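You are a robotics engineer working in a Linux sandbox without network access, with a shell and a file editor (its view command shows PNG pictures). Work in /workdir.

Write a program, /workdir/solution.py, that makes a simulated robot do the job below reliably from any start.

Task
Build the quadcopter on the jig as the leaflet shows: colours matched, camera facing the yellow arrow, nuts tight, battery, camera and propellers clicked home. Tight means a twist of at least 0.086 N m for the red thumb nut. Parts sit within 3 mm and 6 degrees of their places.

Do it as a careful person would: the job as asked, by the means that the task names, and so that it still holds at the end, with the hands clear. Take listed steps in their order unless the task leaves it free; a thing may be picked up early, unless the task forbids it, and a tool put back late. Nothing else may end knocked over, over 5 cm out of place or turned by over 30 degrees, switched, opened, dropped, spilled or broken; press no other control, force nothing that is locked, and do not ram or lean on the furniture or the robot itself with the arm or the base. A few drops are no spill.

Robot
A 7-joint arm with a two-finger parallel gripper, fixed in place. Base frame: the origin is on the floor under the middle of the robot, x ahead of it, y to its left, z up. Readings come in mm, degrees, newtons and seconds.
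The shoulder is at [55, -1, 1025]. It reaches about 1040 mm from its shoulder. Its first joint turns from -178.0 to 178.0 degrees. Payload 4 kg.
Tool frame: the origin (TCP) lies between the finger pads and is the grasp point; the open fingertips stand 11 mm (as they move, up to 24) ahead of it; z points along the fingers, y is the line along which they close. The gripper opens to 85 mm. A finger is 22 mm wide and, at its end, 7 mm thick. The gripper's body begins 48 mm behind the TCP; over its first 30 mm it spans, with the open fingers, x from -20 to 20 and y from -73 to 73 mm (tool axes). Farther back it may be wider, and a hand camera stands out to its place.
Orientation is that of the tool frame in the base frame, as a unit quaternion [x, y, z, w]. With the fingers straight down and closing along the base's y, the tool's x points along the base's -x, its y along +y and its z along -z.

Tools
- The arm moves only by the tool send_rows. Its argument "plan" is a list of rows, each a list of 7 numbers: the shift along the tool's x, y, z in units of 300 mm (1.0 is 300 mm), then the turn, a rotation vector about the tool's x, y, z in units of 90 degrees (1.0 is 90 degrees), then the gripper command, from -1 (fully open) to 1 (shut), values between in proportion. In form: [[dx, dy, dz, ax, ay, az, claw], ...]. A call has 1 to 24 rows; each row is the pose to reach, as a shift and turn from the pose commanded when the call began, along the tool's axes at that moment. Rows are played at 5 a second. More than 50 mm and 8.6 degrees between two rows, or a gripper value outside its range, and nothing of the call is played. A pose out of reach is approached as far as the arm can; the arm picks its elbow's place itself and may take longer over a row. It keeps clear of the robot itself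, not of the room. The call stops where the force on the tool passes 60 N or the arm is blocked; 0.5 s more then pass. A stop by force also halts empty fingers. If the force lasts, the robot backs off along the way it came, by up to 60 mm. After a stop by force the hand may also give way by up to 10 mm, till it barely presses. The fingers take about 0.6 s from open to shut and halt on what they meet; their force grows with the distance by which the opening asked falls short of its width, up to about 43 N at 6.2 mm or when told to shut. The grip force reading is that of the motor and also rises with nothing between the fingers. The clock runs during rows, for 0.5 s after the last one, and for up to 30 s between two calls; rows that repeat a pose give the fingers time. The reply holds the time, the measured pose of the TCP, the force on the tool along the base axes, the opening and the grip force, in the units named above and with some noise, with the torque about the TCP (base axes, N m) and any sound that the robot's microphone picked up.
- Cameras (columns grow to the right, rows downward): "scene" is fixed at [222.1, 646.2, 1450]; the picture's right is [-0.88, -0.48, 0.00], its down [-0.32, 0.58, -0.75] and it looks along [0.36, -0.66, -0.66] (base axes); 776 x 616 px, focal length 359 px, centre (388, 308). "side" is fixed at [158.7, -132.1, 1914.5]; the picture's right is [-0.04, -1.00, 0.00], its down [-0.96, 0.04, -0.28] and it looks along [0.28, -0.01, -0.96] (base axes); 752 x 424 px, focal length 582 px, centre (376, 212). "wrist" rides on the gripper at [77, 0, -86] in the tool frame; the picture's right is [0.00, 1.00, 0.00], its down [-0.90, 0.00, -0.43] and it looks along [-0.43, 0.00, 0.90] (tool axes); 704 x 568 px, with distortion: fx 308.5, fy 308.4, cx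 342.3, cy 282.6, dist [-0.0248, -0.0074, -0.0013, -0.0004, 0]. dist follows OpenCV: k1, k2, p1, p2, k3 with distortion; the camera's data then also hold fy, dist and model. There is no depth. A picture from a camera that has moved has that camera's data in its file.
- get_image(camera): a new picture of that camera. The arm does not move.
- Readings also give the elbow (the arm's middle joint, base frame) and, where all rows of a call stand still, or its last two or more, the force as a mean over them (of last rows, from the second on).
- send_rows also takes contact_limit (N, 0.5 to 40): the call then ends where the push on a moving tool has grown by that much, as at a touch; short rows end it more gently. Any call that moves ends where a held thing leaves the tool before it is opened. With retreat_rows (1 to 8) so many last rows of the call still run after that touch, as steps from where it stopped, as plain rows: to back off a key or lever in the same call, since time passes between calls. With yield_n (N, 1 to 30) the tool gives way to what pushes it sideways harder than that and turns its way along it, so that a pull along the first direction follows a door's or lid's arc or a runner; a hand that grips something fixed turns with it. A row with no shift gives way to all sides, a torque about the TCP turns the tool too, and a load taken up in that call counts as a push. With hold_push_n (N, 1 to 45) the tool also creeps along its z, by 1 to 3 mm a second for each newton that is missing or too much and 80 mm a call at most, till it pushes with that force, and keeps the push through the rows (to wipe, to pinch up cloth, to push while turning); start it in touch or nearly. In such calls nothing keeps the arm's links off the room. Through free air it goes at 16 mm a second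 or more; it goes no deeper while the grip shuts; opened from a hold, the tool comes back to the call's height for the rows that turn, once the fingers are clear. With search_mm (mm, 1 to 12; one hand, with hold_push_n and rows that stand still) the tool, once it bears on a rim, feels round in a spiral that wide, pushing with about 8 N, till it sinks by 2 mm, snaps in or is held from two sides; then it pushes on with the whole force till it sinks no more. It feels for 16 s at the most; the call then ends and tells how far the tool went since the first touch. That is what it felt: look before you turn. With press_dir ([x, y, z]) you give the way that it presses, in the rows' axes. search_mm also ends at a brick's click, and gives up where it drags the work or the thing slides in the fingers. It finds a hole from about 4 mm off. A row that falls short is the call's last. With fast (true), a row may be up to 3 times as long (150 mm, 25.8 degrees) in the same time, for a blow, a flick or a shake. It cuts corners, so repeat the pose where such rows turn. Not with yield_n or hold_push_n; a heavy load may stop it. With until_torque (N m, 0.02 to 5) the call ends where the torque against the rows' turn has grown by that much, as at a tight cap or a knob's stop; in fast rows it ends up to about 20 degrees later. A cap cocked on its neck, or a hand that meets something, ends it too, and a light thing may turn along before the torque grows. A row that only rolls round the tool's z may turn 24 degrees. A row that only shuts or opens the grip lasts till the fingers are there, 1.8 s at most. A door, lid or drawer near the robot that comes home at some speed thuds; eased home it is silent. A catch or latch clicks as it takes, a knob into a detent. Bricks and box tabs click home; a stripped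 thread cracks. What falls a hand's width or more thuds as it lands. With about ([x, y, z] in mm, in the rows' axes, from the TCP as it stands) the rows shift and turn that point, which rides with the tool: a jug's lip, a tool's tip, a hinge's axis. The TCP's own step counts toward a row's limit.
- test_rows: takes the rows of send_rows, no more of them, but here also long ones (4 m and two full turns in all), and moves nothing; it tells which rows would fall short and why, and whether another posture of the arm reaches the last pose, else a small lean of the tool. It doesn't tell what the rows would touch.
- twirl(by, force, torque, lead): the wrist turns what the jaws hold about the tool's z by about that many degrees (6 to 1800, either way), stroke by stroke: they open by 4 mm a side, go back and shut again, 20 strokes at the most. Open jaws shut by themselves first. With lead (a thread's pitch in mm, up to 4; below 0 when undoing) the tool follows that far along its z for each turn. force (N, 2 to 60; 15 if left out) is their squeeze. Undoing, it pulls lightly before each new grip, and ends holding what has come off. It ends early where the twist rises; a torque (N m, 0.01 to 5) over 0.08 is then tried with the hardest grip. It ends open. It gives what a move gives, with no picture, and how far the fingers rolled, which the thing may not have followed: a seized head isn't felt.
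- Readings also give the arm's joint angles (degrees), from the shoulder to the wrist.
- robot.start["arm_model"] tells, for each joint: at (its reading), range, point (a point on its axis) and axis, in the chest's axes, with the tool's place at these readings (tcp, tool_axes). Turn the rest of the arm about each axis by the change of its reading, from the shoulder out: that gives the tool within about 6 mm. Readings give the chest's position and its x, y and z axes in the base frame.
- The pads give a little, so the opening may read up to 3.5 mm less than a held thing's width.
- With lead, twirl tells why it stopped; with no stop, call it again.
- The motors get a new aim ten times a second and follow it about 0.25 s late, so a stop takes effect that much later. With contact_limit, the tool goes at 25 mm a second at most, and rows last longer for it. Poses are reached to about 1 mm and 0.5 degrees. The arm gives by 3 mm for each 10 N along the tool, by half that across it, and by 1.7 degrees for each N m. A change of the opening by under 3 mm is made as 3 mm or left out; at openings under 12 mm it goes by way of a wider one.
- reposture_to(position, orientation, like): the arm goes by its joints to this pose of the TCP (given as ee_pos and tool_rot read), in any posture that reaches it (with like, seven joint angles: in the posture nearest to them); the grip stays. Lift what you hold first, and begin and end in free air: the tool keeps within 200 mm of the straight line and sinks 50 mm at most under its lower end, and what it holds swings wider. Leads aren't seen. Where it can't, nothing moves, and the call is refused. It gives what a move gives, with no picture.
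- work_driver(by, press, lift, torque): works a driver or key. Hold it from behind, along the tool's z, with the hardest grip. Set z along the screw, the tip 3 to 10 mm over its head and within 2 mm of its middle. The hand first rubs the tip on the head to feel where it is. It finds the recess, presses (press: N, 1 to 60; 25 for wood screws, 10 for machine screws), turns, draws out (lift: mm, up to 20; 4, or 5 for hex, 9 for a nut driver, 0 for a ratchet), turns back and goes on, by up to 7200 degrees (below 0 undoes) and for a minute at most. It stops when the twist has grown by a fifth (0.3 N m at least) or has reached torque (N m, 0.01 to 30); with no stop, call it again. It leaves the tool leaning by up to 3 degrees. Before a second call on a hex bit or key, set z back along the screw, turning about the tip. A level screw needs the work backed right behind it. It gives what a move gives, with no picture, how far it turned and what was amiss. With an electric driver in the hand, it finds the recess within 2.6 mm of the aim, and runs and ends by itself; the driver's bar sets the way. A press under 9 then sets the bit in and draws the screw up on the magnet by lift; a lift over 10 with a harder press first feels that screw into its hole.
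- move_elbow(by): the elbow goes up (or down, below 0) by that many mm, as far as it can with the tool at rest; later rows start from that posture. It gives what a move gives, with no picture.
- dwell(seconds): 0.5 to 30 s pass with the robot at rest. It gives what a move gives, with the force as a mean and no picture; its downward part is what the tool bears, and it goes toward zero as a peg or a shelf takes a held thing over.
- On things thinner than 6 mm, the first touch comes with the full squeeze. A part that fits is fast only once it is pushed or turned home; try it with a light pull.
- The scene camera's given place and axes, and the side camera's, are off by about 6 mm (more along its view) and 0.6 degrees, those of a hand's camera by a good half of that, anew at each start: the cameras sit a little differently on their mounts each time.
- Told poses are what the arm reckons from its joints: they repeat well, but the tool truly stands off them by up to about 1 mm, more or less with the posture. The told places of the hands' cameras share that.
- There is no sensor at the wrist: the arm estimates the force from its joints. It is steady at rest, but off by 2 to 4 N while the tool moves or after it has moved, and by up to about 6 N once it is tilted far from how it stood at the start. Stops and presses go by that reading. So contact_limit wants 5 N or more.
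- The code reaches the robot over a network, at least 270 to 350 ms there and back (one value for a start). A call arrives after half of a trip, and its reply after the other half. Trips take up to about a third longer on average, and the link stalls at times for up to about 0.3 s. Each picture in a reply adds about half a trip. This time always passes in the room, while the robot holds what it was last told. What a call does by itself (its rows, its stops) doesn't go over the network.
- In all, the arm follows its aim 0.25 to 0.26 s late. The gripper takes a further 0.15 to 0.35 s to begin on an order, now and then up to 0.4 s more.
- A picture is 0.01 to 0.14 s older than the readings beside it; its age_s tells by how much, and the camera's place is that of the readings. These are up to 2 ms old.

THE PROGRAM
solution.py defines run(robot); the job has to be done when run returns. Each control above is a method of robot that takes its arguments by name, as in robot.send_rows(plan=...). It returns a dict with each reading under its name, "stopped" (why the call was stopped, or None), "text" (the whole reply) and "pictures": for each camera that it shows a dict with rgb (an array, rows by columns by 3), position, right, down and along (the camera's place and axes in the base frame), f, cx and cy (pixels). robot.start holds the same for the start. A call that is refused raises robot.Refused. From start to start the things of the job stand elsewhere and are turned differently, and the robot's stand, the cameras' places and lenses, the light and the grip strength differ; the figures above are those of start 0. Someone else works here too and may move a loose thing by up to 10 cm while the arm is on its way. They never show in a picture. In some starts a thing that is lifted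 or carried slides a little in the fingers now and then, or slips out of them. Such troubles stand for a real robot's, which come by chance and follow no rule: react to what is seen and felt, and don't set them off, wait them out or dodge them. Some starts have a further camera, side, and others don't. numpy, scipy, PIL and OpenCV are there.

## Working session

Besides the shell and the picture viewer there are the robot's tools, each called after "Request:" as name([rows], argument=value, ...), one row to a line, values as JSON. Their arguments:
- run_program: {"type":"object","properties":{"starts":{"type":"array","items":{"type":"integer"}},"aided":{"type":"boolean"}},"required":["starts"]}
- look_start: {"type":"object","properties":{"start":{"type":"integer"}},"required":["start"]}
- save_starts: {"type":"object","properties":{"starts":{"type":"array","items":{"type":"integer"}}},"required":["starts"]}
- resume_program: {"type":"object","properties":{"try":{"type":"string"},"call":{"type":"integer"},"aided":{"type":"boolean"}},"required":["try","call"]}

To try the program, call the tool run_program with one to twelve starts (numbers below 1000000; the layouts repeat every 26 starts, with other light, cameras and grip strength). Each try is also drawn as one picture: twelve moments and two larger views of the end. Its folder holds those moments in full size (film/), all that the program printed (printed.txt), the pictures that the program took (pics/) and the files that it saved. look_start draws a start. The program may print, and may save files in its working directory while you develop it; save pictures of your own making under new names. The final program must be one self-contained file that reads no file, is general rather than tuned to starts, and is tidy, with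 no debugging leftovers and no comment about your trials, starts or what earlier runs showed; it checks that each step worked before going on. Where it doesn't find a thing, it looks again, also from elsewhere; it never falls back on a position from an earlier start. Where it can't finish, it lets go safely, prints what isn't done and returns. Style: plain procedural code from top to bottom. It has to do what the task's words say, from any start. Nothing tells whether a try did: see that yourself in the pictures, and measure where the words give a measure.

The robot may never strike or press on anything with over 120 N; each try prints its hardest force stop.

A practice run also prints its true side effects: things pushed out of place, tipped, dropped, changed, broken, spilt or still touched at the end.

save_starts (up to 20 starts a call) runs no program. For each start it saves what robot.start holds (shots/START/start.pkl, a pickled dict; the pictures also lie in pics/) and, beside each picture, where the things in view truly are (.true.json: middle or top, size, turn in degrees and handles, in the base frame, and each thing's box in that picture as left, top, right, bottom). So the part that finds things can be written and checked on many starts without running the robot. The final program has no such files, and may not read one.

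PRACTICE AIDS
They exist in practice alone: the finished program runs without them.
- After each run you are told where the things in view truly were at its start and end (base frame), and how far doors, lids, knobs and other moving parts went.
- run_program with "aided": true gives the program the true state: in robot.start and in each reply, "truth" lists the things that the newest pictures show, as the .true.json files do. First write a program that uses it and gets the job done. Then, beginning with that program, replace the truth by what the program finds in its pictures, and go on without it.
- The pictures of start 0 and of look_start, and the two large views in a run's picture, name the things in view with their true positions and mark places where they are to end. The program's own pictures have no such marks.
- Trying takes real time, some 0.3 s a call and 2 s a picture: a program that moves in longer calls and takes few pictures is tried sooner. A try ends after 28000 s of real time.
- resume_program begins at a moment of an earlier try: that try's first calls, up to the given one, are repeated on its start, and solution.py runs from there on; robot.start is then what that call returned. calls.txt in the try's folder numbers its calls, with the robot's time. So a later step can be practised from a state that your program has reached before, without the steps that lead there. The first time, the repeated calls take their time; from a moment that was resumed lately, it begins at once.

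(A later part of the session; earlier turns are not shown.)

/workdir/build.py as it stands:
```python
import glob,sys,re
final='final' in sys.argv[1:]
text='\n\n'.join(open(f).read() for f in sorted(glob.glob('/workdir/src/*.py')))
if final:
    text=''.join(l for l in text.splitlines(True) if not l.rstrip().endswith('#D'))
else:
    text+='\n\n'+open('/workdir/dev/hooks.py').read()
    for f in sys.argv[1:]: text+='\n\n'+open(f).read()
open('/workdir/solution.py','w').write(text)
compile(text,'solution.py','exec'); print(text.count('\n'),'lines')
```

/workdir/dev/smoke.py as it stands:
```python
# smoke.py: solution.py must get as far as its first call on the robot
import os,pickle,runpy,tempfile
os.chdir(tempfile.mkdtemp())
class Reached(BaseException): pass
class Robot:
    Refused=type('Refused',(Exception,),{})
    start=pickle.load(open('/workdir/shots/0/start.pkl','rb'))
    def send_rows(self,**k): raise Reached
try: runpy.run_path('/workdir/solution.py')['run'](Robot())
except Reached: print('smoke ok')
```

Request:
run_program(starts=[141,134,153,142,130,131,136,138,145,146,152,154])

```text
start 141: the program ran to its end; ended at 2025 s after 738 calls; force stops 0; side effects: none; picture: runs/026_start141/film.png
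truly, at the start (base frame, mm): studded bottom plate middle [465.0, 132.0, 762.0], turned -169.0 degrees; green motor arm middle [301.0, 498.0, 758.0], turned 14.0 degrees; orange motor arm middle [199.0, 548.0, 758.0], turned -100.0 degrees; green motor arm middle [553.0, 448.0, 758.0], turned 150.0 degrees; orange motor arm middle [356.0, 676.0, 758.0], turned 110.0 degrees; top deck middle [661.0, 221.0, 763.0], turned -40.0 degrees; red thumb nut middle [267.0, 399.0, 747.0], turned 139.0 degrees; red thumb nut middle [196.0, 788.0, 747.0], turned 46.0 degrees; red thumb nut middle [125.0, 435.0, 747.0], turned -171.0 degrees; red thumb nut middle [60.0, 506.0, 747.0], turned 47.0 degrees; blue flight battery middle [460.0, 707.0, 753.0], turned 84.0 degrees; white nose camera middle [412.0, 564.0, 750.0], turned 93.0 degrees; green two-blade propeller middle [639.0, 61.0, 764.0], turned -73.0 degrees; orange two-blade propeller middle [695.0, 74.0, 764.0], turned -80.0 degrees; green two-blade propeller middle [808.0, 100.0, 764.0], turned -75.0 degrees; orange two-blade propeller middle [752.0, 87.0, 764.0], turned -82.0 degrees
truly, at the end (base frame, mm): studded bottom plate middle [428.0, 364.0, 770.0], turned 135.0 degrees; green motor arm middle [504.0, 365.0, 781.0], turned 0.0 degrees; orange motor arm middle [428.0, 289.0, 781.0], turned -90.0 degrees; green motor arm middle [353.0, 364.0, 781.0], turned 180.0 degrees; orange motor arm middle [428.0, 439.0, 781.0], turned 90.0 degrees; top deck middle [429.0, 364.0, 774.0], turned -45.0 degrees; red thumb nut middle [386.0, 364.0, 778.0], turned 120.0 degrees; red thumb nut middle [471.0, 364.0, 778.0], turned -14.0 degrees; red thumb nut middle [428.0, 406.0, 778.0], turned -60.0 degrees; red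 thumb nut middle [428.0, 322.0, 778.0], turned 61.0 degrees; blue flight battery middle [461.0, 712.0, 753.0], turned 84.0 degrees; white nose camera middle [412.0, 564.0, 750.0], turned 93.0 degrees; green two-blade propeller middle [639.0, 61.0, 764.0], turned -73.0 degrees; orange two-blade propeller middle [695.0, 74.0, 764.0], turned -80.0 degrees; green two-blade propeller middle [808.0, 100.0, 764.0], turned -75.0 degrees; orange two-blade propeller middle [752.0, 87.0, 764.0], turned -82.0 degrees
Trying again: the orange arm has slid in the fingers
Trying again: the deck slipped out of the fingers
Trying again: the deck isn't where it was
Trying again: the nut slipped out of the fingers
Trying again: the nut isn't where it was
Trying again: no grip on the battery
Trying again: no grip on the battery
Trying again: no grip on the battery
Trying again: no grip on the battery
Trying again: no grip on the battery
Trying again: no grip on the battery
Trying again: no grip on the battery
Trying again: no grip on the battery
Trying again: no grip on the battery
Trying again: no grip on the battery
Trying again: no grip on the battery
Trying again: no grip on the battery
Trying again: no grip on the battery
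Trying again: no grip on the battery
Not done: the battery can't be fitted. Not fitted: green propeller, green propeller, orange propeller, orange propeller, battery, camera

start 134: the program ran to its end; ended at 1994 s after 735 calls; force stops 0; side effects: none; picture: runs/026_start134/film.png
truly, at the start (base frame, mm): studded bottom plate middle [393.0, -379.0, 763.0], turned 159.0 degrees; green motor arm middle [300.0, -197.0, 758.0], turned 117.0 degrees; orange motor arm middle [737.0, 198.0, 758.0], turned -142.0 degrees; green motor arm middle [566.0, 32.0, 758.0], turned 114.0 degrees; orange motor arm middle [445.0, 96.0, 758.0], turned 36.0 degrees; top deck middle [587.0, -419.0, 761.0], turned 178.0 degrees; red thumb nut middle [353.0, 15.0, 747.0], turned -88.0 degrees; red thumb nut middle [444.0, 23.0, 747.0], turned 8.0 degrees; red thumb nut middle [308.0, -30.0, 747.0], turned 2.0 degrees; red thumb nut middle [345.0, 280.0, 747.0], turned -169.0 degrees; blue flight battery middle [638.0, -274.0, 753.0], turned -56.0 degrees; white nose camera middle [638.0, 103.0, 750.0], turned -116.0 degrees; green two-blade propeller middle [373.0, -555.0, 764.0], turned -103.0 degrees; orange two-blade propeller middle [429.0, -573.0, 764.0], turned -110.0 degrees; green two-blade propeller middle [540.0, -607.0, 764.0], turned -105.0 degrees; orange two-blade propeller middle [484.0, -590.0, 764.0], turned -112.0 degrees
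truly, at the end (base frame, mm): studded bottom plate middle [460.0, -195.0, 770.0], turned -90.0 degrees; green motor arm middle [407.0, -142.0, 781.0], turned 135.0 degrees; orange motor arm middle [514.0, -142.0, 781.0], turned 45.0 degrees; green motor arm middle [515.0, -249.0, 781.0], turned -45.0 degrees; orange motor arm middle [407.0, -249.0, 781.0], turned -135.0 degrees; top deck middle [461.0, -195.0, 774.0], turned -90.0 degrees; red thumb nut middle [491.0, -225.0, 778.0], turned -157.0 degrees; red thumb nut middle [430.0, -165.0, 778.0], turned -80.0 degrees; red thumb nut middle [431.0, -225.0, 778.0], turned -128.0 degrees; red thumb nut middle [490.0, -165.0, 778.0], turned 117.0 degrees; blue flight battery middle [473.0, -195.0, 785.0], turned -90.0 degrees; white nose camera middle [541.0, 0.0, 750.0], turned 71.0 degrees; green two-blade propeller middle [373.0, -555.0, 764.0], turned -103.0 degrees; orange two-blade propeller middle [429.0, -573.0, 764.0], turned -110.0 degrees; green two-blade propeller middle [540.0, -607.0, 764.0], turned -105.0 degrees; orange two-blade propeller middle [484.0, -590.0, 764.0], turned -112.0 degrees
Trying again: the orange arm slipped out of the fingers
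Trying again: the green arm slipped out of the fingers
Trying again: the green arm isn't home
Trying again: the orange arm slipped out of the fingers
Trying again: the orange arm has slid in the fingers
Trying again: the deck slipped out of the fingers
Trying again: the camera slipped out of the fingers
Trying again: the camera has moved
Trying again: the camera has moved
Trying again: the camera has moved
Trying again: the camera has moved
Trying again: the camera has moved
Trying again: the camera has moved
Trying again: the camera has moved
Trying again: the camera has moved
Trying again: the camera has moved
Trying again: the camera has moved
Trying again: the camera has moved
Trying again: the camera has moved
Trying again: the camera has moved
Not done: the camera can't be fitted. Not fitted: green propeller, green propeller, orange propeller, orange propeller, camera

start 153: the program ran to its end; ended at 1108 s after 607 calls; force stops 0; side effects: none; picture: runs/026_start153/film.png
truly, at the start (base frame, mm): studded bottom plate middle [391.0, -264.0, 763.0], turned 69.0 degrees; green motor arm middle [453.0, 474.0, 758.0], turned -74.0 degrees; orange motor arm middle [663.0, 230.0, 758.0], turned 104.0 degrees; green motor arm middle [505.0, 242.0, 758.0], turned 46.0 degrees; orange motor arm middle [386.0, 198.0, 758.0], turned 85.0 degrees; top deck middle [563.0, -297.0, 763.0], turned -94.0 degrees; red thumb nut middle [393.0, 2.0, 756.0], turned -161.0 degrees; red thumb nut middle [307.0, 69.0, 747.0], turned 55.0 degrees; red thumb nut middle [541.0, -6.0, 756.0], turned -139.0 degrees; red thumb nut middle [281.0, 271.0, 747.0], turned 27.0 degrees; blue flight battery middle [596.0, 138.0, 753.0], turned -171.0 degrees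; white nose camera middle [486.0, 136.0, 750.0], turned -135.0 degrees; green two-blade propeller middle [339.0, -426.0, 764.0], turned -93.0 degrees; orange two-blade propeller middle [397.0, -433.0, 764.0], turned -100.0 degrees; green two-blade propeller middle [512.0, -447.0, 764.0], turned -95.0 degrees; orange two-blade propeller middle [455.0, -440.0, 764.0], turned -102.0 degrees
truly, at the end (base frame, mm): studded bottom plate middle [461.0, -45.0, 770.0], turned 90.0 degrees; green motor arm middle [515.0, -99.0, 781.0], turned -45.0 degrees; orange motor arm middle [515.0, 8.0, 781.0], turned 45.0 degrees; green motor arm middle [407.0, 8.0, 781.0], turned 135.0 degrees; orange motor arm middle [407.0, -98.0, 781.0], turned -135.0 degrees; top deck middle [461.0, -45.0, 774.0], turned -90.0 degrees; red thumb nut middle [489.0, -219.0, 747.0], turned 172.0 degrees; red thumb nut middle [307.0, 69.0, 747.0], turned 55.0 degrees; red thumb nut middle [530.0, 183.0, 747.0], turned -140.0 degrees; red thumb nut middle [281.0, 271.0, 747.0], turned 27.0 degrees; blue flight battery middle [596.0, 138.0, 753.0], turned -171.0 degrees; white nose camera middle [486.0, 136.0, 750.0], turned -135.0 degrees; green two-blade propeller middle [339.0, -426.0, 764.0], turned -93.0 degrees; orange two-blade propeller middle [397.0, -433.0, 764.0], turned -100.0 degrees; green two-blade propeller middle [512.0, -447.0, 764.0], turned -95.0 degrees; orange two-blade propeller middle [455.0, -440.0, 764.0], turned -102.0 degrees
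Trying again: the plate slipped out of the fingers
Trying again: the nut was in the way
Trying again: the orange arm slipped out of the fingers
Trying again: the nut slipped out of the fingers
Trying again: there is no way to move the nut
Trying again: there is no way to move the nut
Trying again: there is no way to move the nut
Trying again: there is no way to move the nut
Trying again: there is no way to move the nut
Trying again: there is no way to move the nut
Trying again: the deck was in the way
Trying again: the orange arm was in the way
Trying again: the part doesn't sit in the fingers as it should
Trying again: the nut was in the way
Not done: the nut can't be fitted. Not fitted: green propeller, green propeller, orange propeller, orange propeller, battery, nut, nut, nut, nut, camera

start 142: the program ran to its end; ended at 2599 s after 1113 calls; force stops 0; side effects: none; picture: runs/026_start142/film.png
truly, at the start (base frame, mm): studded bottom plate middle [323.0, -379.0, 760.0], turned -171.0 degrees; green motor arm middle [316.0, 16.0, 758.0], turned 92.0 degrees; orange motor arm middle [591.0, 211.0, 758.0], turned -153.0 degrees; green motor arm middle [636.0, 108.0, 758.0], turned -174.0 degrees; orange motor arm middle [395.0, -95.0, 758.0], turned -8.0 degrees; top deck middle [536.0, -407.0, 763.0], turned -82.0 degrees; red thumb nut middle [409.0, 51.0, 747.0], turned 40.0 degrees; red thumb nut middle [298.0, -160.0, 747.0], turned -109.0 degrees; red thumb nut middle [515.0, -185.0, 756.0], turned -3.0 degrees; red thumb nut middle [494.0, -8.0, 747.0], turned -101.0 degrees; blue flight battery middle [535.0, -62.0, 753.0], turned -78.0 degrees; white nose camera middle [491.0, 203.0, 750.0], turned -2.0 degrees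; green two-blade propeller middle [310.0, -567.0, 764.0], turned -95.0 degrees; orange two-blade propeller middle [368.0, -575.0, 764.0], turned -102.0 degrees; green two-blade propeller middle [482.0, -593.0, 764.0], turned -97.0 degrees; orange two-blade propeller middle [425.0, -584.0, 764.0], turned -104.0 degrees
truly, at the end (base frame, mm): 
Trying again: the orange arm slipped out of the fingers
Trying again: the green arm slipped out of the fingers
Trying again: the nut was in the way
Trying again: the orange arm slipped out of the fingers
Trying again: the orange arm isn't where it was
Trying again: the nut slipped out of the fingers
Trying again: there is no way to move the nut
Trying again: there is no way to move the nut
Trying again: there is no way to move the nut
Trying again: there is no way to move the nut
Trying again: there is no way to move the nut
Trying again: the arm stopped on its way: None
Trying again: the green propeller slipped out of the fingers
Trying again: the green propeller isn't where it was
Trying again: the orange propeller was in the way
Trying again: no grip on the green propeller
Trying again: no grip on the green propeller
Trying again: no grip on the green propeller
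Trying again: no grip on the green propeller
Trying again: no grip on the green propeller
Trying again: no grip on the green propeller
Trying again: no grip on the green propeller
Trying again: no grip on the green propeller
Trying again: no grip on the green propeller
Trying again: no grip on the green propeller
Trying again: no grip on the green propeller
Not done: the green propeller can't be fitted. Not fitted: green propeller, orange propeller

start 130: the program ran to its end; ended at 1608 s after 677 calls; force stops 0; side effects: none; picture: runs/026_start130/film.png
truly, at the start (base frame, mm): studded bottom plate middle [504.0, -300.0, 765.0], turned 10.0 degrees; green motor arm middle [379.0, 97.0, 758.0], turned -169.0 degrees; orange motor arm middle [617.0, 4.0, 758.0], turned 127.0 degrees; green motor arm middle [310.0, -140.0, 758.0], turned -77.0 degrees; orange motor arm middle [461.0, 364.0, 758.0], turned -81.0 degrees; top deck middle [616.0, -322.0, 758.0], turned -1.0 degrees; red thumb nut middle [625.0, 170.0, 747.0], turned -16.0 degrees; red thumb nut middle [411.0, -57.0, 756.0], turned 11.0 degrees; red thumb nut middle [356.0, 332.0, 747.0], turned 62.0 degrees; red thumb nut middle [350.0, 5.0, 747.0], turned -108.0 degrees; blue flight battery middle [618.0, -187.0, 753.0], turned -4.0 degrees; white nose camera middle [506.0, 124.0, 750.0], turned 160.0 degrees; green two-blade propeller middle [478.0, -596.0, 764.0], turned -49.0 degrees; orange two-blade propeller middle [525.0, -561.0, 764.0], turned -56.0 degrees; green two-blade propeller middle [617.0, -491.0, 764.0], turned -51.0 degrees; orange two-blade propeller middle [571.0, -526.0, 764.0], turned -58.0 degrees
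truly, at the end (base frame, mm): studded bottom plate middle [460.0, -145.0, 770.0], turned 90.0 degrees; green motor arm middle [514.0, -199.0, 781.0], turned -45.0 degrees; orange motor arm middle [407.0, -198.0, 781.0], turned -134.0 degrees; green motor arm middle [407.0, -92.0, 781.0], turned 135.0 degrees; orange motor arm middle [513.0, -92.0, 781.0], turned 45.0 degrees; top deck middle [461.0, -145.0, 774.0], turned -90.0 degrees; red thumb nut middle [593.0, 119.0, 747.0], turned 8.0 degrees; red thumb nut middle [430.0, -115.0, 778.0], turned 64.0 degrees; red thumb nut middle [558.0, 48.0, 747.0], turned 170.0 degrees; red thumb nut middle [430.0, -175.0, 778.0], turned 136.0 degrees; blue flight battery middle [618.0, -187.0, 753.0], turned -4.0 degrees; white nose camera middle [506.0, 124.0, 750.0], turned 160.0 degrees; green two-blade propeller middle [478.0, -596.0, 764.0], turned -49.0 degrees; orange two-blade propeller middle [525.0, -561.0, 764.0], turned -56.0 degrees; green two-blade propeller middle [617.0, -491.0, 764.0], turned -51.0 degrees; orange two-blade propeller middle [571.0, -526.0, 764.0], turned -58.0 degrees
Trying again: the green arm slipped out of the fingers
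Trying again: the green arm isn't where it was
Trying again: the deck slipped out of the fingers
Trying again: the nut slipped out of the fingers
Trying again: the nut isn't where it was
Trying again: the nut slipped out of the fingers
Trying again: the nut has moved
Trying again: no free way
Trying again: the nut has moved
Not done: the nut can't be fitted. Not fitted: green propeller, green propeller, orange propeller, orange propeller, battery, nut, nut, camera

start 131: the program ran to its end; ended at 1856 s after 729 calls; force stops 0; side effects: none; picture: runs/026_start131/film.png
truly, at the start (base frame, mm): studded bottom plate middle [447.0, 119.0, 767.0], turned 15.0 degrees; green motor arm middle [146.0, 425.0, 758.0], turned 146.0 degrees; orange motor arm middle [256.0, 395.0, 758.0], turned 39.0 degrees; green motor arm middle [251.0, 522.0, 758.0], turned -94.0 degrees; orange motor arm middle [153.0, 762.0, 758.0], turned 1.0 degrees; top deck middle [576.0, 291.0, 762.0], turned 167.0 degrees; red thumb nut middle [298.0, 673.0, 747.0], turned 104.0 degrees; red thumb nut middle [450.0, 738.0, 747.0], turned -40.0 degrees; red thumb nut middle [-1.0, 628.0, 747.0], turned -51.0 degrees; red thumb nut middle [180.0, 472.0, 747.0], turned -80.0 degrees; blue flight battery middle [356.0, 571.0, 753.0], turned -62.0 degrees; white nose camera middle [38.0, 604.0, 750.0], turned -158.0 degrees; green two-blade propeller middle [698.0, 114.0, 764.0], turned -54.0 degrees; orange two-blade propeller middle [747.0, 144.0, 764.0], turned -61.0 degrees; green two-blade propeller middle [846.0, 205.0, 764.0], turned -56.0 degrees; orange two-blade propeller middle [796.0, 175.0, 764.0], turned -63.0 degrees
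truly, at the end (base frame, mm): studded bottom plate middle [428.0, 364.0, 770.0], turned -45.0 degrees; green motor arm middle [505.0, 364.0, 781.0], turned 0.0 degrees; orange motor arm middle [428.0, 289.0, 781.0], turned -90.0 degrees; green motor arm middle [353.0, 365.0, 781.0], turned -180.0 degrees; orange motor arm middle [429.0, 440.0, 781.0], turned 90.0 degrees; top deck middle [429.0, 364.0, 774.0], turned -46.0 degrees; red thumb nut middle [428.0, 322.0, 778.0], turned 145.0 degrees; red thumb nut middle [471.0, 364.0, 778.0], turned -6.0 degrees; red thumb nut middle [429.0, 407.0, 778.0], turned -135.0 degrees; red thumb nut middle [386.0, 365.0, 778.0], turned 154.0 degrees; blue flight battery middle [437.0, 373.0, 785.0], turned -46.0 degrees; white nose camera middle [386.0, 323.0, 786.0], turned -46.0 degrees; green two-blade propeller middle [308.0, 365.0, 791.0], turned -1.0 degrees; orange two-blade propeller middle [509.0, 253.0, 744.0], turned 51.0 degrees; green two-blade propeller middle [846.0, 205.0, 764.0], turned -57.0 degrees; orange two-blade propeller middle [796.0, 175.0, 764.0], turned -64.0 degrees
Trying again: the orange arm slipped out of the fingers
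Trying again: the deck slipped out of the fingers
Trying again: the orange propeller slipped out of the fingers
Trying again: there is no way to move the orange propeller
Trying again: there is no way to move the orange propeller
Trying again: there is no way to move the orange propeller
Trying again: there is no way to move the orange propeller
Trying again: there is no way to move the orange propeller
Trying again: there is no way to move the orange propeller
Trying again: there is no way to move the orange propeller
Trying again: there is no way to move the orange propeller
Trying again: there is no way to move the orange propeller
Trying again: there is no way to move the orange propeller
Trying again: there is no way to move the orange propeller
Trying again: there is no way to move the orange propeller
Trying again: there is no way to move the orange propeller
Not done: the orange propeller can't be fitted. Not fitted: green propeller, orange propeller, orange propeller

start 136: the program ran to its end; ended at 2671 s after 1124 calls; force stops 0; side effects: none; picture: runs/026_start136/film.png
truly, at the start (base frame, mm): studded bottom plate middle [516.0, 62.0, 764.0], turned -119.0 degrees; green motor arm middle [235.0, 299.0, 758.0], turned -21.0 degrees; orange motor arm middle [358.0, 481.0, 758.0], turned 128.0 degrees; green motor arm middle [326.0, 423.0, 758.0], turned 141.0 degrees; orange motor arm middle [248.0, 403.0, 758.0], turned 148.0 degrees; top deck middle [647.0, 176.0, 749.0], turned 144.0 degrees; red thumb nut middle [514.0, 573.0, 747.0], turned -32.0 degrees; red thumb nut middle [58.0, 439.0, 747.0], turned 148.0 degrees; red thumb nut middle [558.0, 669.0, 747.0], turned 167.0 degrees; red thumb nut middle [303.0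, 656.0, 747.0], turned 169.0 degrees; blue flight battery middle [439.0, 516.0, 753.0], turned -52.0 degrees; white nose camera middle [521.0, 432.0, 750.0], turned 22.0 degrees; green two-blade propeller middle [697.0, -11.0, 764.0], turned -64.0 degrees; orange two-blade propeller middle [751.0, 10.0, 764.0], turned -71.0 degrees; green two-blade propeller middle [859.0, 52.0, 764.0], turned -66.0 degrees; orange two-blade propeller middle [805.0, 31.0, 764.0], turned -73.0 degrees
truly, at the end (base frame, mm): studded bottom plate middle [464.0, 258.0, 770.0], turned -45.0 degrees; green motor arm middle [540.0, 259.0, 781.0], turned 0.0 degrees; orange motor arm middle [464.0, 183.0, 781.0], turned -90.0 degrees; green motor arm middle [388.0, 259.0, 781.0], turned -180.0 degrees; orange motor arm middle [464.0, 334.0, 781.0], turned 90.0 degrees; top deck middle [464.0, 259.0, 774.0], turned -45.0 degrees; red thumb nut middle [421.0, 258.0, 778.0], turned -68.0 degrees; red thumb nut middle [464.0, 301.0, 778.0], turned 81.0 degrees; red thumb nut middle [464.0, 216.0, 778.0], turned -124.0 degrees; red thumb nut middle [506.0, 259.0, 778.0], turned 97.0 degrees; blue flight battery middle [473.0, 267.0, 785.0], turned 135.0 degrees; white nose camera middle [423.0, 216.0, 786.0], turned -45.0 degrees; green two-blade propeller middle [553.0, 56.0, 749.0], turned -43.0 degrees; orange two-blade propeller middle [464.0, 139.0, 790.0], turned 104.0 degrees; green two-blade propeller middle [344.0, 258.0, 791.0], turned -1.0 degrees; orange two-blade propeller middle [805.0, 31.0, 764.0], turned -73.0 degrees
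Trying again: the plate slipped out of the fingers
Trying again: the green arm slipped out of the fingers
Trying again: the orange arm slipped out of the fingers
Trying again: the green arm slipped out of the fingers
Trying again: the deck slipped out of the fingers
Trying again: the battery slipped out of the fingers
Trying again: the green propeller slipped out of the fingers
Trying again: the green propeller isn't where it was
Trying again: the green propeller slipped out of the fingers
Trying again: the green propeller isn't where it was
Trying again: the orange propeller slipped out of the fingers
Trying again: the part doesn't sit in the fingers as it should
Trying again: the part doesn't sit in the fingers as it should
Trying again: the part doesn't sit in the fingers as it should
Trying again: the part doesn't sit in the fingers as it should
Trying again: the orange propeller isn't home
Trying again: the orange propeller isn't home
Trying again: the part doesn't sit in the fingers as it should
Trying again: the orange propeller isn't home
Trying again: the part doesn't sit in the fingers as it should
Trying again: the part doesn't sit in the fingers as it should
Trying again: the part doesn't sit in the fingers as it should
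Trying again: the part doesn't sit in the fingers as it should
Trying again: the part doesn't sit in the fingers as it should
Not done: the orange propeller can't be fitted. Not fitted: green propeller, orange propeller, orange propeller

start 138: the program ran to its end; ended at 653 s after 349 calls; force stops 0; side effects: none; picture: runs/026_start138/film.png
truly, at the start (base frame, mm): studded bottom plate middle [585.0, 72.0, 764.0], turned 124.0 degrees; green motor arm middle [291.0, 338.0, 758.0], turned 156.0 degrees; orange motor arm middle [517.0, 473.0, 758.0], turned 43.0 degrees; green motor arm middle [395.0, 194.0, 758.0], turned 141.0 degrees; orange motor arm middle [488.0, 672.0, 758.0], turned -56.0 degrees; top deck middle [716.0, 282.0, 760.0], turned 52.0 degrees; red thumb nut middle [436.0, 360.0, 747.0], turned 113.0 degrees; red thumb nut middle [129.0, 410.0, 747.0], turned -163.0 degrees; red thumb nut middle [340.0, 415.0, 747.0], turned 56.0 degrees; red thumb nut middle [378.0, 432.0, 747.0], turned -111.0 degrees; blue flight battery middle [218.0, 568.0, 753.0], turned -20.0 degrees; white nose camera middle [154.0, 509.0, 750.0], turned -83.0 degrees; green two-blade propeller middle [773.0, -9.0, 764.0], turned -42.0 degrees; orange two-blade propeller middle [815.0, 31.0, 764.0], turned -49.0 degrees; green two-blade propeller middle [898.0, 112.0, 764.0], turned -44.0 degrees; orange two-blade propeller middle [856.0, 71.0, 764.0], turned -51.0 degrees
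truly, at the end (base frame, mm): studded bottom plate middle [534.0, 259.0, 770.0], turned 135.0 degrees; green motor arm middle [457.0, 241.0, 785.0], turned 165.0 degrees; orange motor arm middle [517.0, 473.0, 758.0], turned 43.0 degrees; green motor arm middle [417.0, 277.0, 756.0], turned 161.0 degrees; orange motor arm middle [488.0, 672.0, 758.0], turned -56.0 degrees; top deck middle [716.0, 282.0, 760.0], turned 52.0 degrees; red thumb nut middle [436.0, 360.0, 747.0], turned 113.0 degrees; red thumb nut middle [129.0, 410.0, 747.0], turned -163.0 degrees; red thumb nut middle [340.0, 415.0, 747.0], turned 56.0 degrees; red thumb nut middle [378.0, 402.0, 748.0], turned 172.0 degrees; blue flight battery middle [218.0, 568.0, 753.0], turned -20.0 degrees; white nose camera middle [154.0, 509.0, 750.0], turned -83.0 degrees; green two-blade propeller middle [773.0, -9.0, 764.0], turned -42.0 degrees; orange two-blade propeller middle [815.0, 31.0, 764.0], turned -49.0 degrees; green two-blade propeller middle [898.0, 112.0, 764.0], turned -44.0 degrees; orange two-blade propeller middle [856.0, 71.0, 764.0], turned -51.0 degrees
Trying again: the plate slipped out of the fingers
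Trying again: the green arm slipped out of the fingers
Trying again: the green arm isn't where it was
Trying again: the green arm has slid in the fingers
Trying again: the green arm slipped out of the fingers
Trying again: the green arm isn't home
Trying again: the green arm isn't where it was
Trying again: the green arm isn't where it was
Not done: the green arm can't be fitted. Not fitted: green propeller, green propeller, orange propeller, orange propeller, green arm, green arm, orange arm, orange arm, battery, nut, nut, nut, nut, deck, camera

start 145: the program ran to its end; ended at 2438 s after 997 calls; force stops 0; side effects: none; picture: runs/026_start145/film.png
truly, at the start (base frame, mm): studded bottom plate middle [449.0, -194.0, 766.0], turned 1.0 degrees; green motor arm middle [596.0, 169.0, 758.0], turned 77.0 degrees; orange motor arm middle [538.0, 380.0, 758.0], turned -73.0 degrees; green motor arm middle [504.0, 173.0, 758.0], turned 70.0 degrees; orange motor arm middle [319.0, 161.0, 758.0], turned 66.0 degrees; top deck middle [316.0, -70.0, 752.0], turned -165.0 degrees; red thumb nut middle [717.0, 321.0, 747.0], turned 161.0 degrees; red thumb nut middle [289.0, 246.0, 747.0], turned -154.0 degrees; red thumb nut middle [531.0, 7.0, 756.0], turned 35.0 degrees; red thumb nut middle [397.0, 115.0, 747.0], turned -171.0 degrees; blue flight battery middle [753.0, 152.0, 753.0], turned 8.0 degrees; white nose camera middle [535.0, 280.0, 750.0], turned 167.0 degrees; green two-blade propeller middle [362.0, -435.0, 764.0], turned -71.0 degrees; orange two-blade propeller middle [418.0, -419.0, 764.0], turned -78.0 degrees; green two-blade propeller middle [530.0, -389.0, 764.0], turned -73.0 degrees; orange two-blade propeller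 middle [474.0, -404.0, 764.0], turned -80.0 degrees
truly, at the end (base frame, mm): studded bottom plate middle [461.0, -45.0, 770.0], turned 90.0 degrees; green motor arm middle [515.0, -99.0, 781.0], turned -45.0 degrees; orange motor arm middle [514.0, 9.0, 781.0], turned 45.0 degrees; green motor arm middle [407.0, 8.0, 781.0], turned 135.0 degrees; orange motor arm middle [407.0, -98.0, 781.0], turned -135.0 degrees; top deck middle [460.0, -45.0, 774.0], turned -90.0 degrees; red thumb nut middle [491.0, -15.0, 778.0], turned -149.0 degrees; red thumb nut middle [490.0, -75.0, 778.0], turned -176.0 degrees; red thumb nut middle [430.0, -75.0, 778.0], turned -88.0 degrees; red thumb nut middle [431.0, -15.0, 778.0], turned 68.0 degrees; blue flight battery middle [472.0, -45.0, 785.0], turned -90.0 degrees; white nose camera middle [401.0, -45.0, 786.0], turned -89.0 degrees; green two-blade propeller middle [546.0, -130.0, 791.0], turned -46.0 degrees; orange two-blade propeller middle [545.0, 40.0, 791.0], turned 46.0 degrees; green two-blade propeller middle [376.0, 39.0, 791.0], turned -46.0 degrees; orange two-blade propeller middle [376.0, -130.0, 791.0], turned 47.0 degrees
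Trying again: the green arm slipped out of the fingers
Trying again: the orange arm slipped out of the fingers
Trying again: the orange arm slipped out of the fingers
Trying again: the green arm slipped out of the fingers
Trying again: the nut was in the way
Trying again: the deck slipped out of the fingers
Trying again: the nut slipped out of the fingers
Trying again: the nut isn't where it was
Trying again: the nut slipped out of the fingers
Trying again: the nut slipped out of the fingers
Trying again: the nut isn't where it was
The orange propeller is fast, but the pictures don't bear out its place.
The quadcopter is built.

start 146: the program ran to its end; ended at 2583 s after 1071 calls; force stops 0; side effects: none; picture: runs/026_start146/film.png
truly, at the start (base frame, mm): studded bottom plate middle [553.0, 128.0, 764.0], turned -4.0 degrees; green motor arm middle [266.0, 382.0, 758.0], turned -24.0 degrees; orange motor arm middle [421.0, 482.0, 758.0], turned 111.0 degrees; green motor arm middle [144.0, 610.0, 758.0], turned -137.0 degrees; orange motor arm middle [300.0, 472.0, 758.0], turned 135.0 degrees; top deck middle [732.0, 300.0, 763.0], turned -30.0 degrees; red thumb nut middle [388.0, 586.0, 747.0], turned 80.0 degrees; red thumb nut middle [568.0, 567.0, 747.0], turned -155.0 degrees; red thumb nut middle [272.0, 691.0, 747.0], turned 151.0 degrees; red thumb nut middle [496.0, 256.0, 756.0], turned 6.0 degrees; blue flight battery middle [464.0, 766.0, 753.0], turned -126.0 degrees; white nose camera middle [330.0, 744.0, 750.0], turned 132.0 degrees; green two-blade propeller middle [704.0, -13.0, 764.0], turned -35.0 degrees; orange two-blade propeller middle [740.0, 32.0, 764.0], turned -42.0 degrees; green two-blade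 propeller middle [814.0, 122.0, 764.0], turned -37.0 degrees; orange two-blade propeller middle [777.0, 77.0, 764.0], turned -44.0 degrees
truly, at the end (base frame, mm): studded bottom plate middle [534.0, 330.0, 770.0], turned 135.0 degrees; green motor arm middle [459.0, 329.0, 781.0], turned 180.0 degrees; orange motor arm middle [534.0, 255.0, 781.0], turned -89.0 degrees; green motor arm middle [610.0, 330.0, 781.0], turned 0.0 degrees; orange motor arm middle [533.0, 405.0, 781.0], turned 90.0 degrees; top deck middle [533.0, 330.0, 774.0], turned -45.0 degrees; red thumb nut middle [576.0, 330.0, 778.0], turned 27.0 degrees; red thumb nut middle [534.0, 287.0, 778.0], turned 90.0 degrees; red thumb nut middle [534.0, 372.0, 778.0], turned 84.0 degrees; red thumb nut middle [492.0, 329.0, 778.0], turned -114.0 degrees; blue flight battery middle [542.0, 338.0, 785.0], turned 135.0 degrees; white nose camera middle [492.0, 288.0, 786.0], turned -43.0 degrees; green two-blade propeller middle [704.0, -13.0, 764.0], turned -35.0 degrees; orange two-blade propeller middle [535.0, 211.0, 790.0], turned 91.0 degrees; green two-blade propeller middle [415.0, 330.0, 791.0], turned -1.0 degrees; orange two-blade propeller middle [790.0, 113.0, 754.0], turned -21.0 degrees
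Trying again: the green arm slipped out of the fingers
Trying again: the green arm isn't where it was
Trying again: the orange arm slipped out of the fingers
Trying again: the deck slipped out of the fingers
Trying again: the orange propeller slipped out of the fingers
Trying again: the orange propeller isn't where it was
Trying again: the orange propeller slipped out of the fingers
Trying again: the part doesn't sit in the fingers as it should
Trying again: the orange propeller isn't home
Trying again: the part doesn't sit in the fingers as it should
Trying again: the orange propeller isn't home
Trying again: the orange propeller isn't home
Trying again: the part doesn't sit in the fingers as it should
Trying again: the orange propeller isn't home
Trying again: the orange propeller isn't home
Trying again: the orange propeller isn't home
Trying again: the orange propeller isn't home
Trying again: the orange propeller isn't home
Not done: the orange propeller can't be fitted. Not fitted: green propeller, orange propeller, orange propeller

start 152: the program ran to its end; ended at 2406 s after 993 calls; force stops 0; side effects: none; picture: runs/026_start152/film.png
truly, at the start (base frame, mm): studded bottom plate middle [464.0, 116.0, 763.0], turned -52.0 degrees; green motor arm middle [265.0, 351.0, 758.0], turned 128.0 degrees; orange motor arm middle [77.0, 639.0, 758.0], turned -7.0 degrees; green motor arm middle [569.0, 474.0, 758.0], turned 150.0 degrees; orange motor arm middle [357.0, 490.0, 758.0], turned -78.0 degrees; top deck middle [836.0, 195.0, 746.0], turned -133.0 degrees; red thumb nut middle [210.0, 684.0, 747.0], turned -121.0 degrees; red thumb nut middle [259.0, 469.0, 747.0], turned -33.0 degrees; red thumb nut middle [432.0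, 653.0, 747.0], turned 141.0 degrees; red thumb nut middle [283.0, 673.0, 747.0], turned -173.0 degrees; blue flight battery middle [347.0, 642.0, 753.0], turned 46.0 degrees; white nose camera middle [214.0, 518.0, 750.0], turned -117.0 degrees; green two-blade propeller middle [632.0, 13.0, 764.0], turned -78.0 degrees; orange two-blade propeller middle [690.0, 21.0, 764.0], turned -85.0 degrees; green two-blade propeller middle [805.0, 38.0, 764.0], turned -80.0 degrees; orange two-blade propeller middle [747.0, 30.0, 764.0], turned -87.0 degrees
truly, at the end (base frame, mm): studded bottom plate middle [463.0, 329.0, 770.0], turned -45.0 degrees; green motor arm middle [540.0, 329.0, 781.0], turned 0.0 degrees; orange motor arm middle [464.0, 405.0, 781.0], turned 90.0 degrees; green motor arm middle [388.0, 329.0, 781.0], turned -180.0 degrees; orange motor arm middle [463.0, 254.0, 781.0], turned -90.0 degrees; top deck middle [464.0, 330.0, 774.0], turned -45.0 degrees; red thumb nut middle [464.0, 372.0, 778.0], turned 122.0 degrees; red thumb nut middle [421.0, 330.0, 778.0], turned -144.0 degrees; red thumb nut middle [463.0, 287.0, 778.0], turned 154.0 degrees; red thumb nut middle [506.0, 329.0, 778.0], turned 140.0 degrees; blue flight battery middle [473.0, 338.0, 785.0], turned -46.0 degrees; white nose camera middle [422.0, 288.0, 786.0], turned -45.0 degrees; green two-blade propeller middle [344.0, 329.0, 791.0], turned -1.0 degrees; orange two-blade propeller middle [463.0, 210.0, 791.0], turned 92.0 degrees; green two-blade propeller middle [584.0, 329.0, 791.0], turned -2.0 degrees; orange two-blade propeller middle [464.0, 449.0, 791.0], turned -89.0 degrees
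Trying again: the plate slipped out of the fingers
Trying again: the green arm slipped out of the fingers
Trying again: the orange arm slipped out of the fingers
Trying again: the green arm slipped out of the fingers
Trying again: the orange arm slipped out of the fingers
Trying again: the deck slipped out of the fingers
Trying again: the deck isn't where it was
Trying again: no grip on the deck
Trying again: no grip on the deck
Trying again: no grip on the deck
Trying again: the nut has moved
Trying again: the nut slipped out of the fingers
Trying again: the nut isn't where it was
Trying again: the battery slipped out of the fingers
The quadcopter is built.

start 154: the program ran to its end; ended at 590 s after 330 calls; force stops 0; side effects: none; picture: runs/026_start154/film.png
truly, at the start (base frame, mm): studded bottom plate middle [586.0, 67.0, 764.0], turned 90.0 degrees; green motor arm middle [246.0, 325.0, 758.0], turned 129.0 degrees; orange motor arm middle [589.0, 461.0, 758.0], turned 87.0 degrees; green motor arm middle [497.0, 659.0, 758.0], turned 38.0 degrees; orange motor arm middle [345.0, 390.0, 758.0], turned 105.0 degrees; top deck middle [713.0, 236.0, 757.0], turned -114.0 degrees; red thumb nut middle [172.0, 584.0, 747.0], turned -107.0 degrees; red thumb nut middle [282.0, 513.0, 747.0], turned 83.0 degrees; red thumb nut middle [119.0, 633.0, 747.0], turned 158.0 degrees; red thumb nut middle [439.0, 429.0, 748.0], turned 43.0 degrees; blue flight battery middle [415.0, 487.0, 753.0], turned -106.0 degrees; white nose camera middle [397.0, 616.0, 750.0], turned 35.0 degrees; green two-blade propeller middle [739.0, -44.0, 764.0], turned -35.0 degrees; orange two-blade propeller middle [776.0, 1.0, 764.0], turned -42.0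 degrees; green two-blade propeller middle [848.0, 91.0, 764.0], turned -37.0 degrees; orange two-blade propeller middle [812.0, 46.0, 764.0], turned -44.0 degrees
truly, at the end (base frame, mm): studded bottom plate middle [499.0, 294.0, 770.0], turned 135.0 degrees; green motor arm middle [423.0, 294.0, 781.0], turned -180.0 degrees; orange motor arm middle [589.0, 461.0, 758.0], turned 87.0 degrees; green motor arm middle [31.0, 607.0, 758.0], turned 90.0 degrees; orange motor arm middle [499.0, 218.0, 781.0], turned -90.0 degrees; top deck middle [713.0, 236.0, 757.0], turned -114.0 degrees; red thumb nut middle [172.0, 584.0, 747.0], turned -107.0 degrees; red thumb nut middle [282.0, 513.0, 747.0], turned 83.0 degrees; red thumb nut middle [119.0, 633.0, 747.0], turned 158.0 degrees; red thumb nut middle [439.0, 429.0, 748.0], turned 43.0 degrees; blue flight battery middle [415.0, 487.0, 753.0], turned -106.0 degrees; white nose camera middle [397.0, 616.0, 750.0], turned 35.0 degrees; green two-blade propeller middle [739.0, -44.0, 764.0], turned -35.0 degrees; orange two-blade propeller middle [776.0, 1.0, 764.0], turned -42.0 degrees; green two-blade propeller middle [848.0, 91.0, 764.0], turned -37.0 degrees; orange two-blade propeller middle [812.0, 46.0, 764.0], turned -44.0 degrees
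Trying again: the plate slipped out of the fingers
Trying again: the green arm slipped out of the fingers
Trying again: the green arm isn't where it was
Trying again: the arm stopped on its way: None
Trying again: the arm stopped on its way: None
Trying again: the arm stopped on its way: None
Trying again: the arm stopped on its way: None
Trying again: the arm stopped on its way: None
Trying again: the arm stopped on its way: None
Trying again: the arm stopped on its way: None
Not done: the green arm can't be fitted. Not fitted: green propeller, green propeller, orange propeller, orange propeller, green arm, orange arm, battery, nut, nut, nut, nut, deck, camera
```

```bash
cd /workdir && python build.py && python dev/smoke.py; wc -l src/*.py
```

```text
1734 lines
smoke ok
  158 src/a_geometry.py
  120 src/b_shapes.py
  189 src/c_fitting.py
   85 src/d_kit.py
  160 src/e_finding.py
  242 src/f_motion.py
  124 src/g_looking.py
  129 src/h_planning.py
  228 src/i_handling.py
  245 src/j_job.py
 1680 total
```

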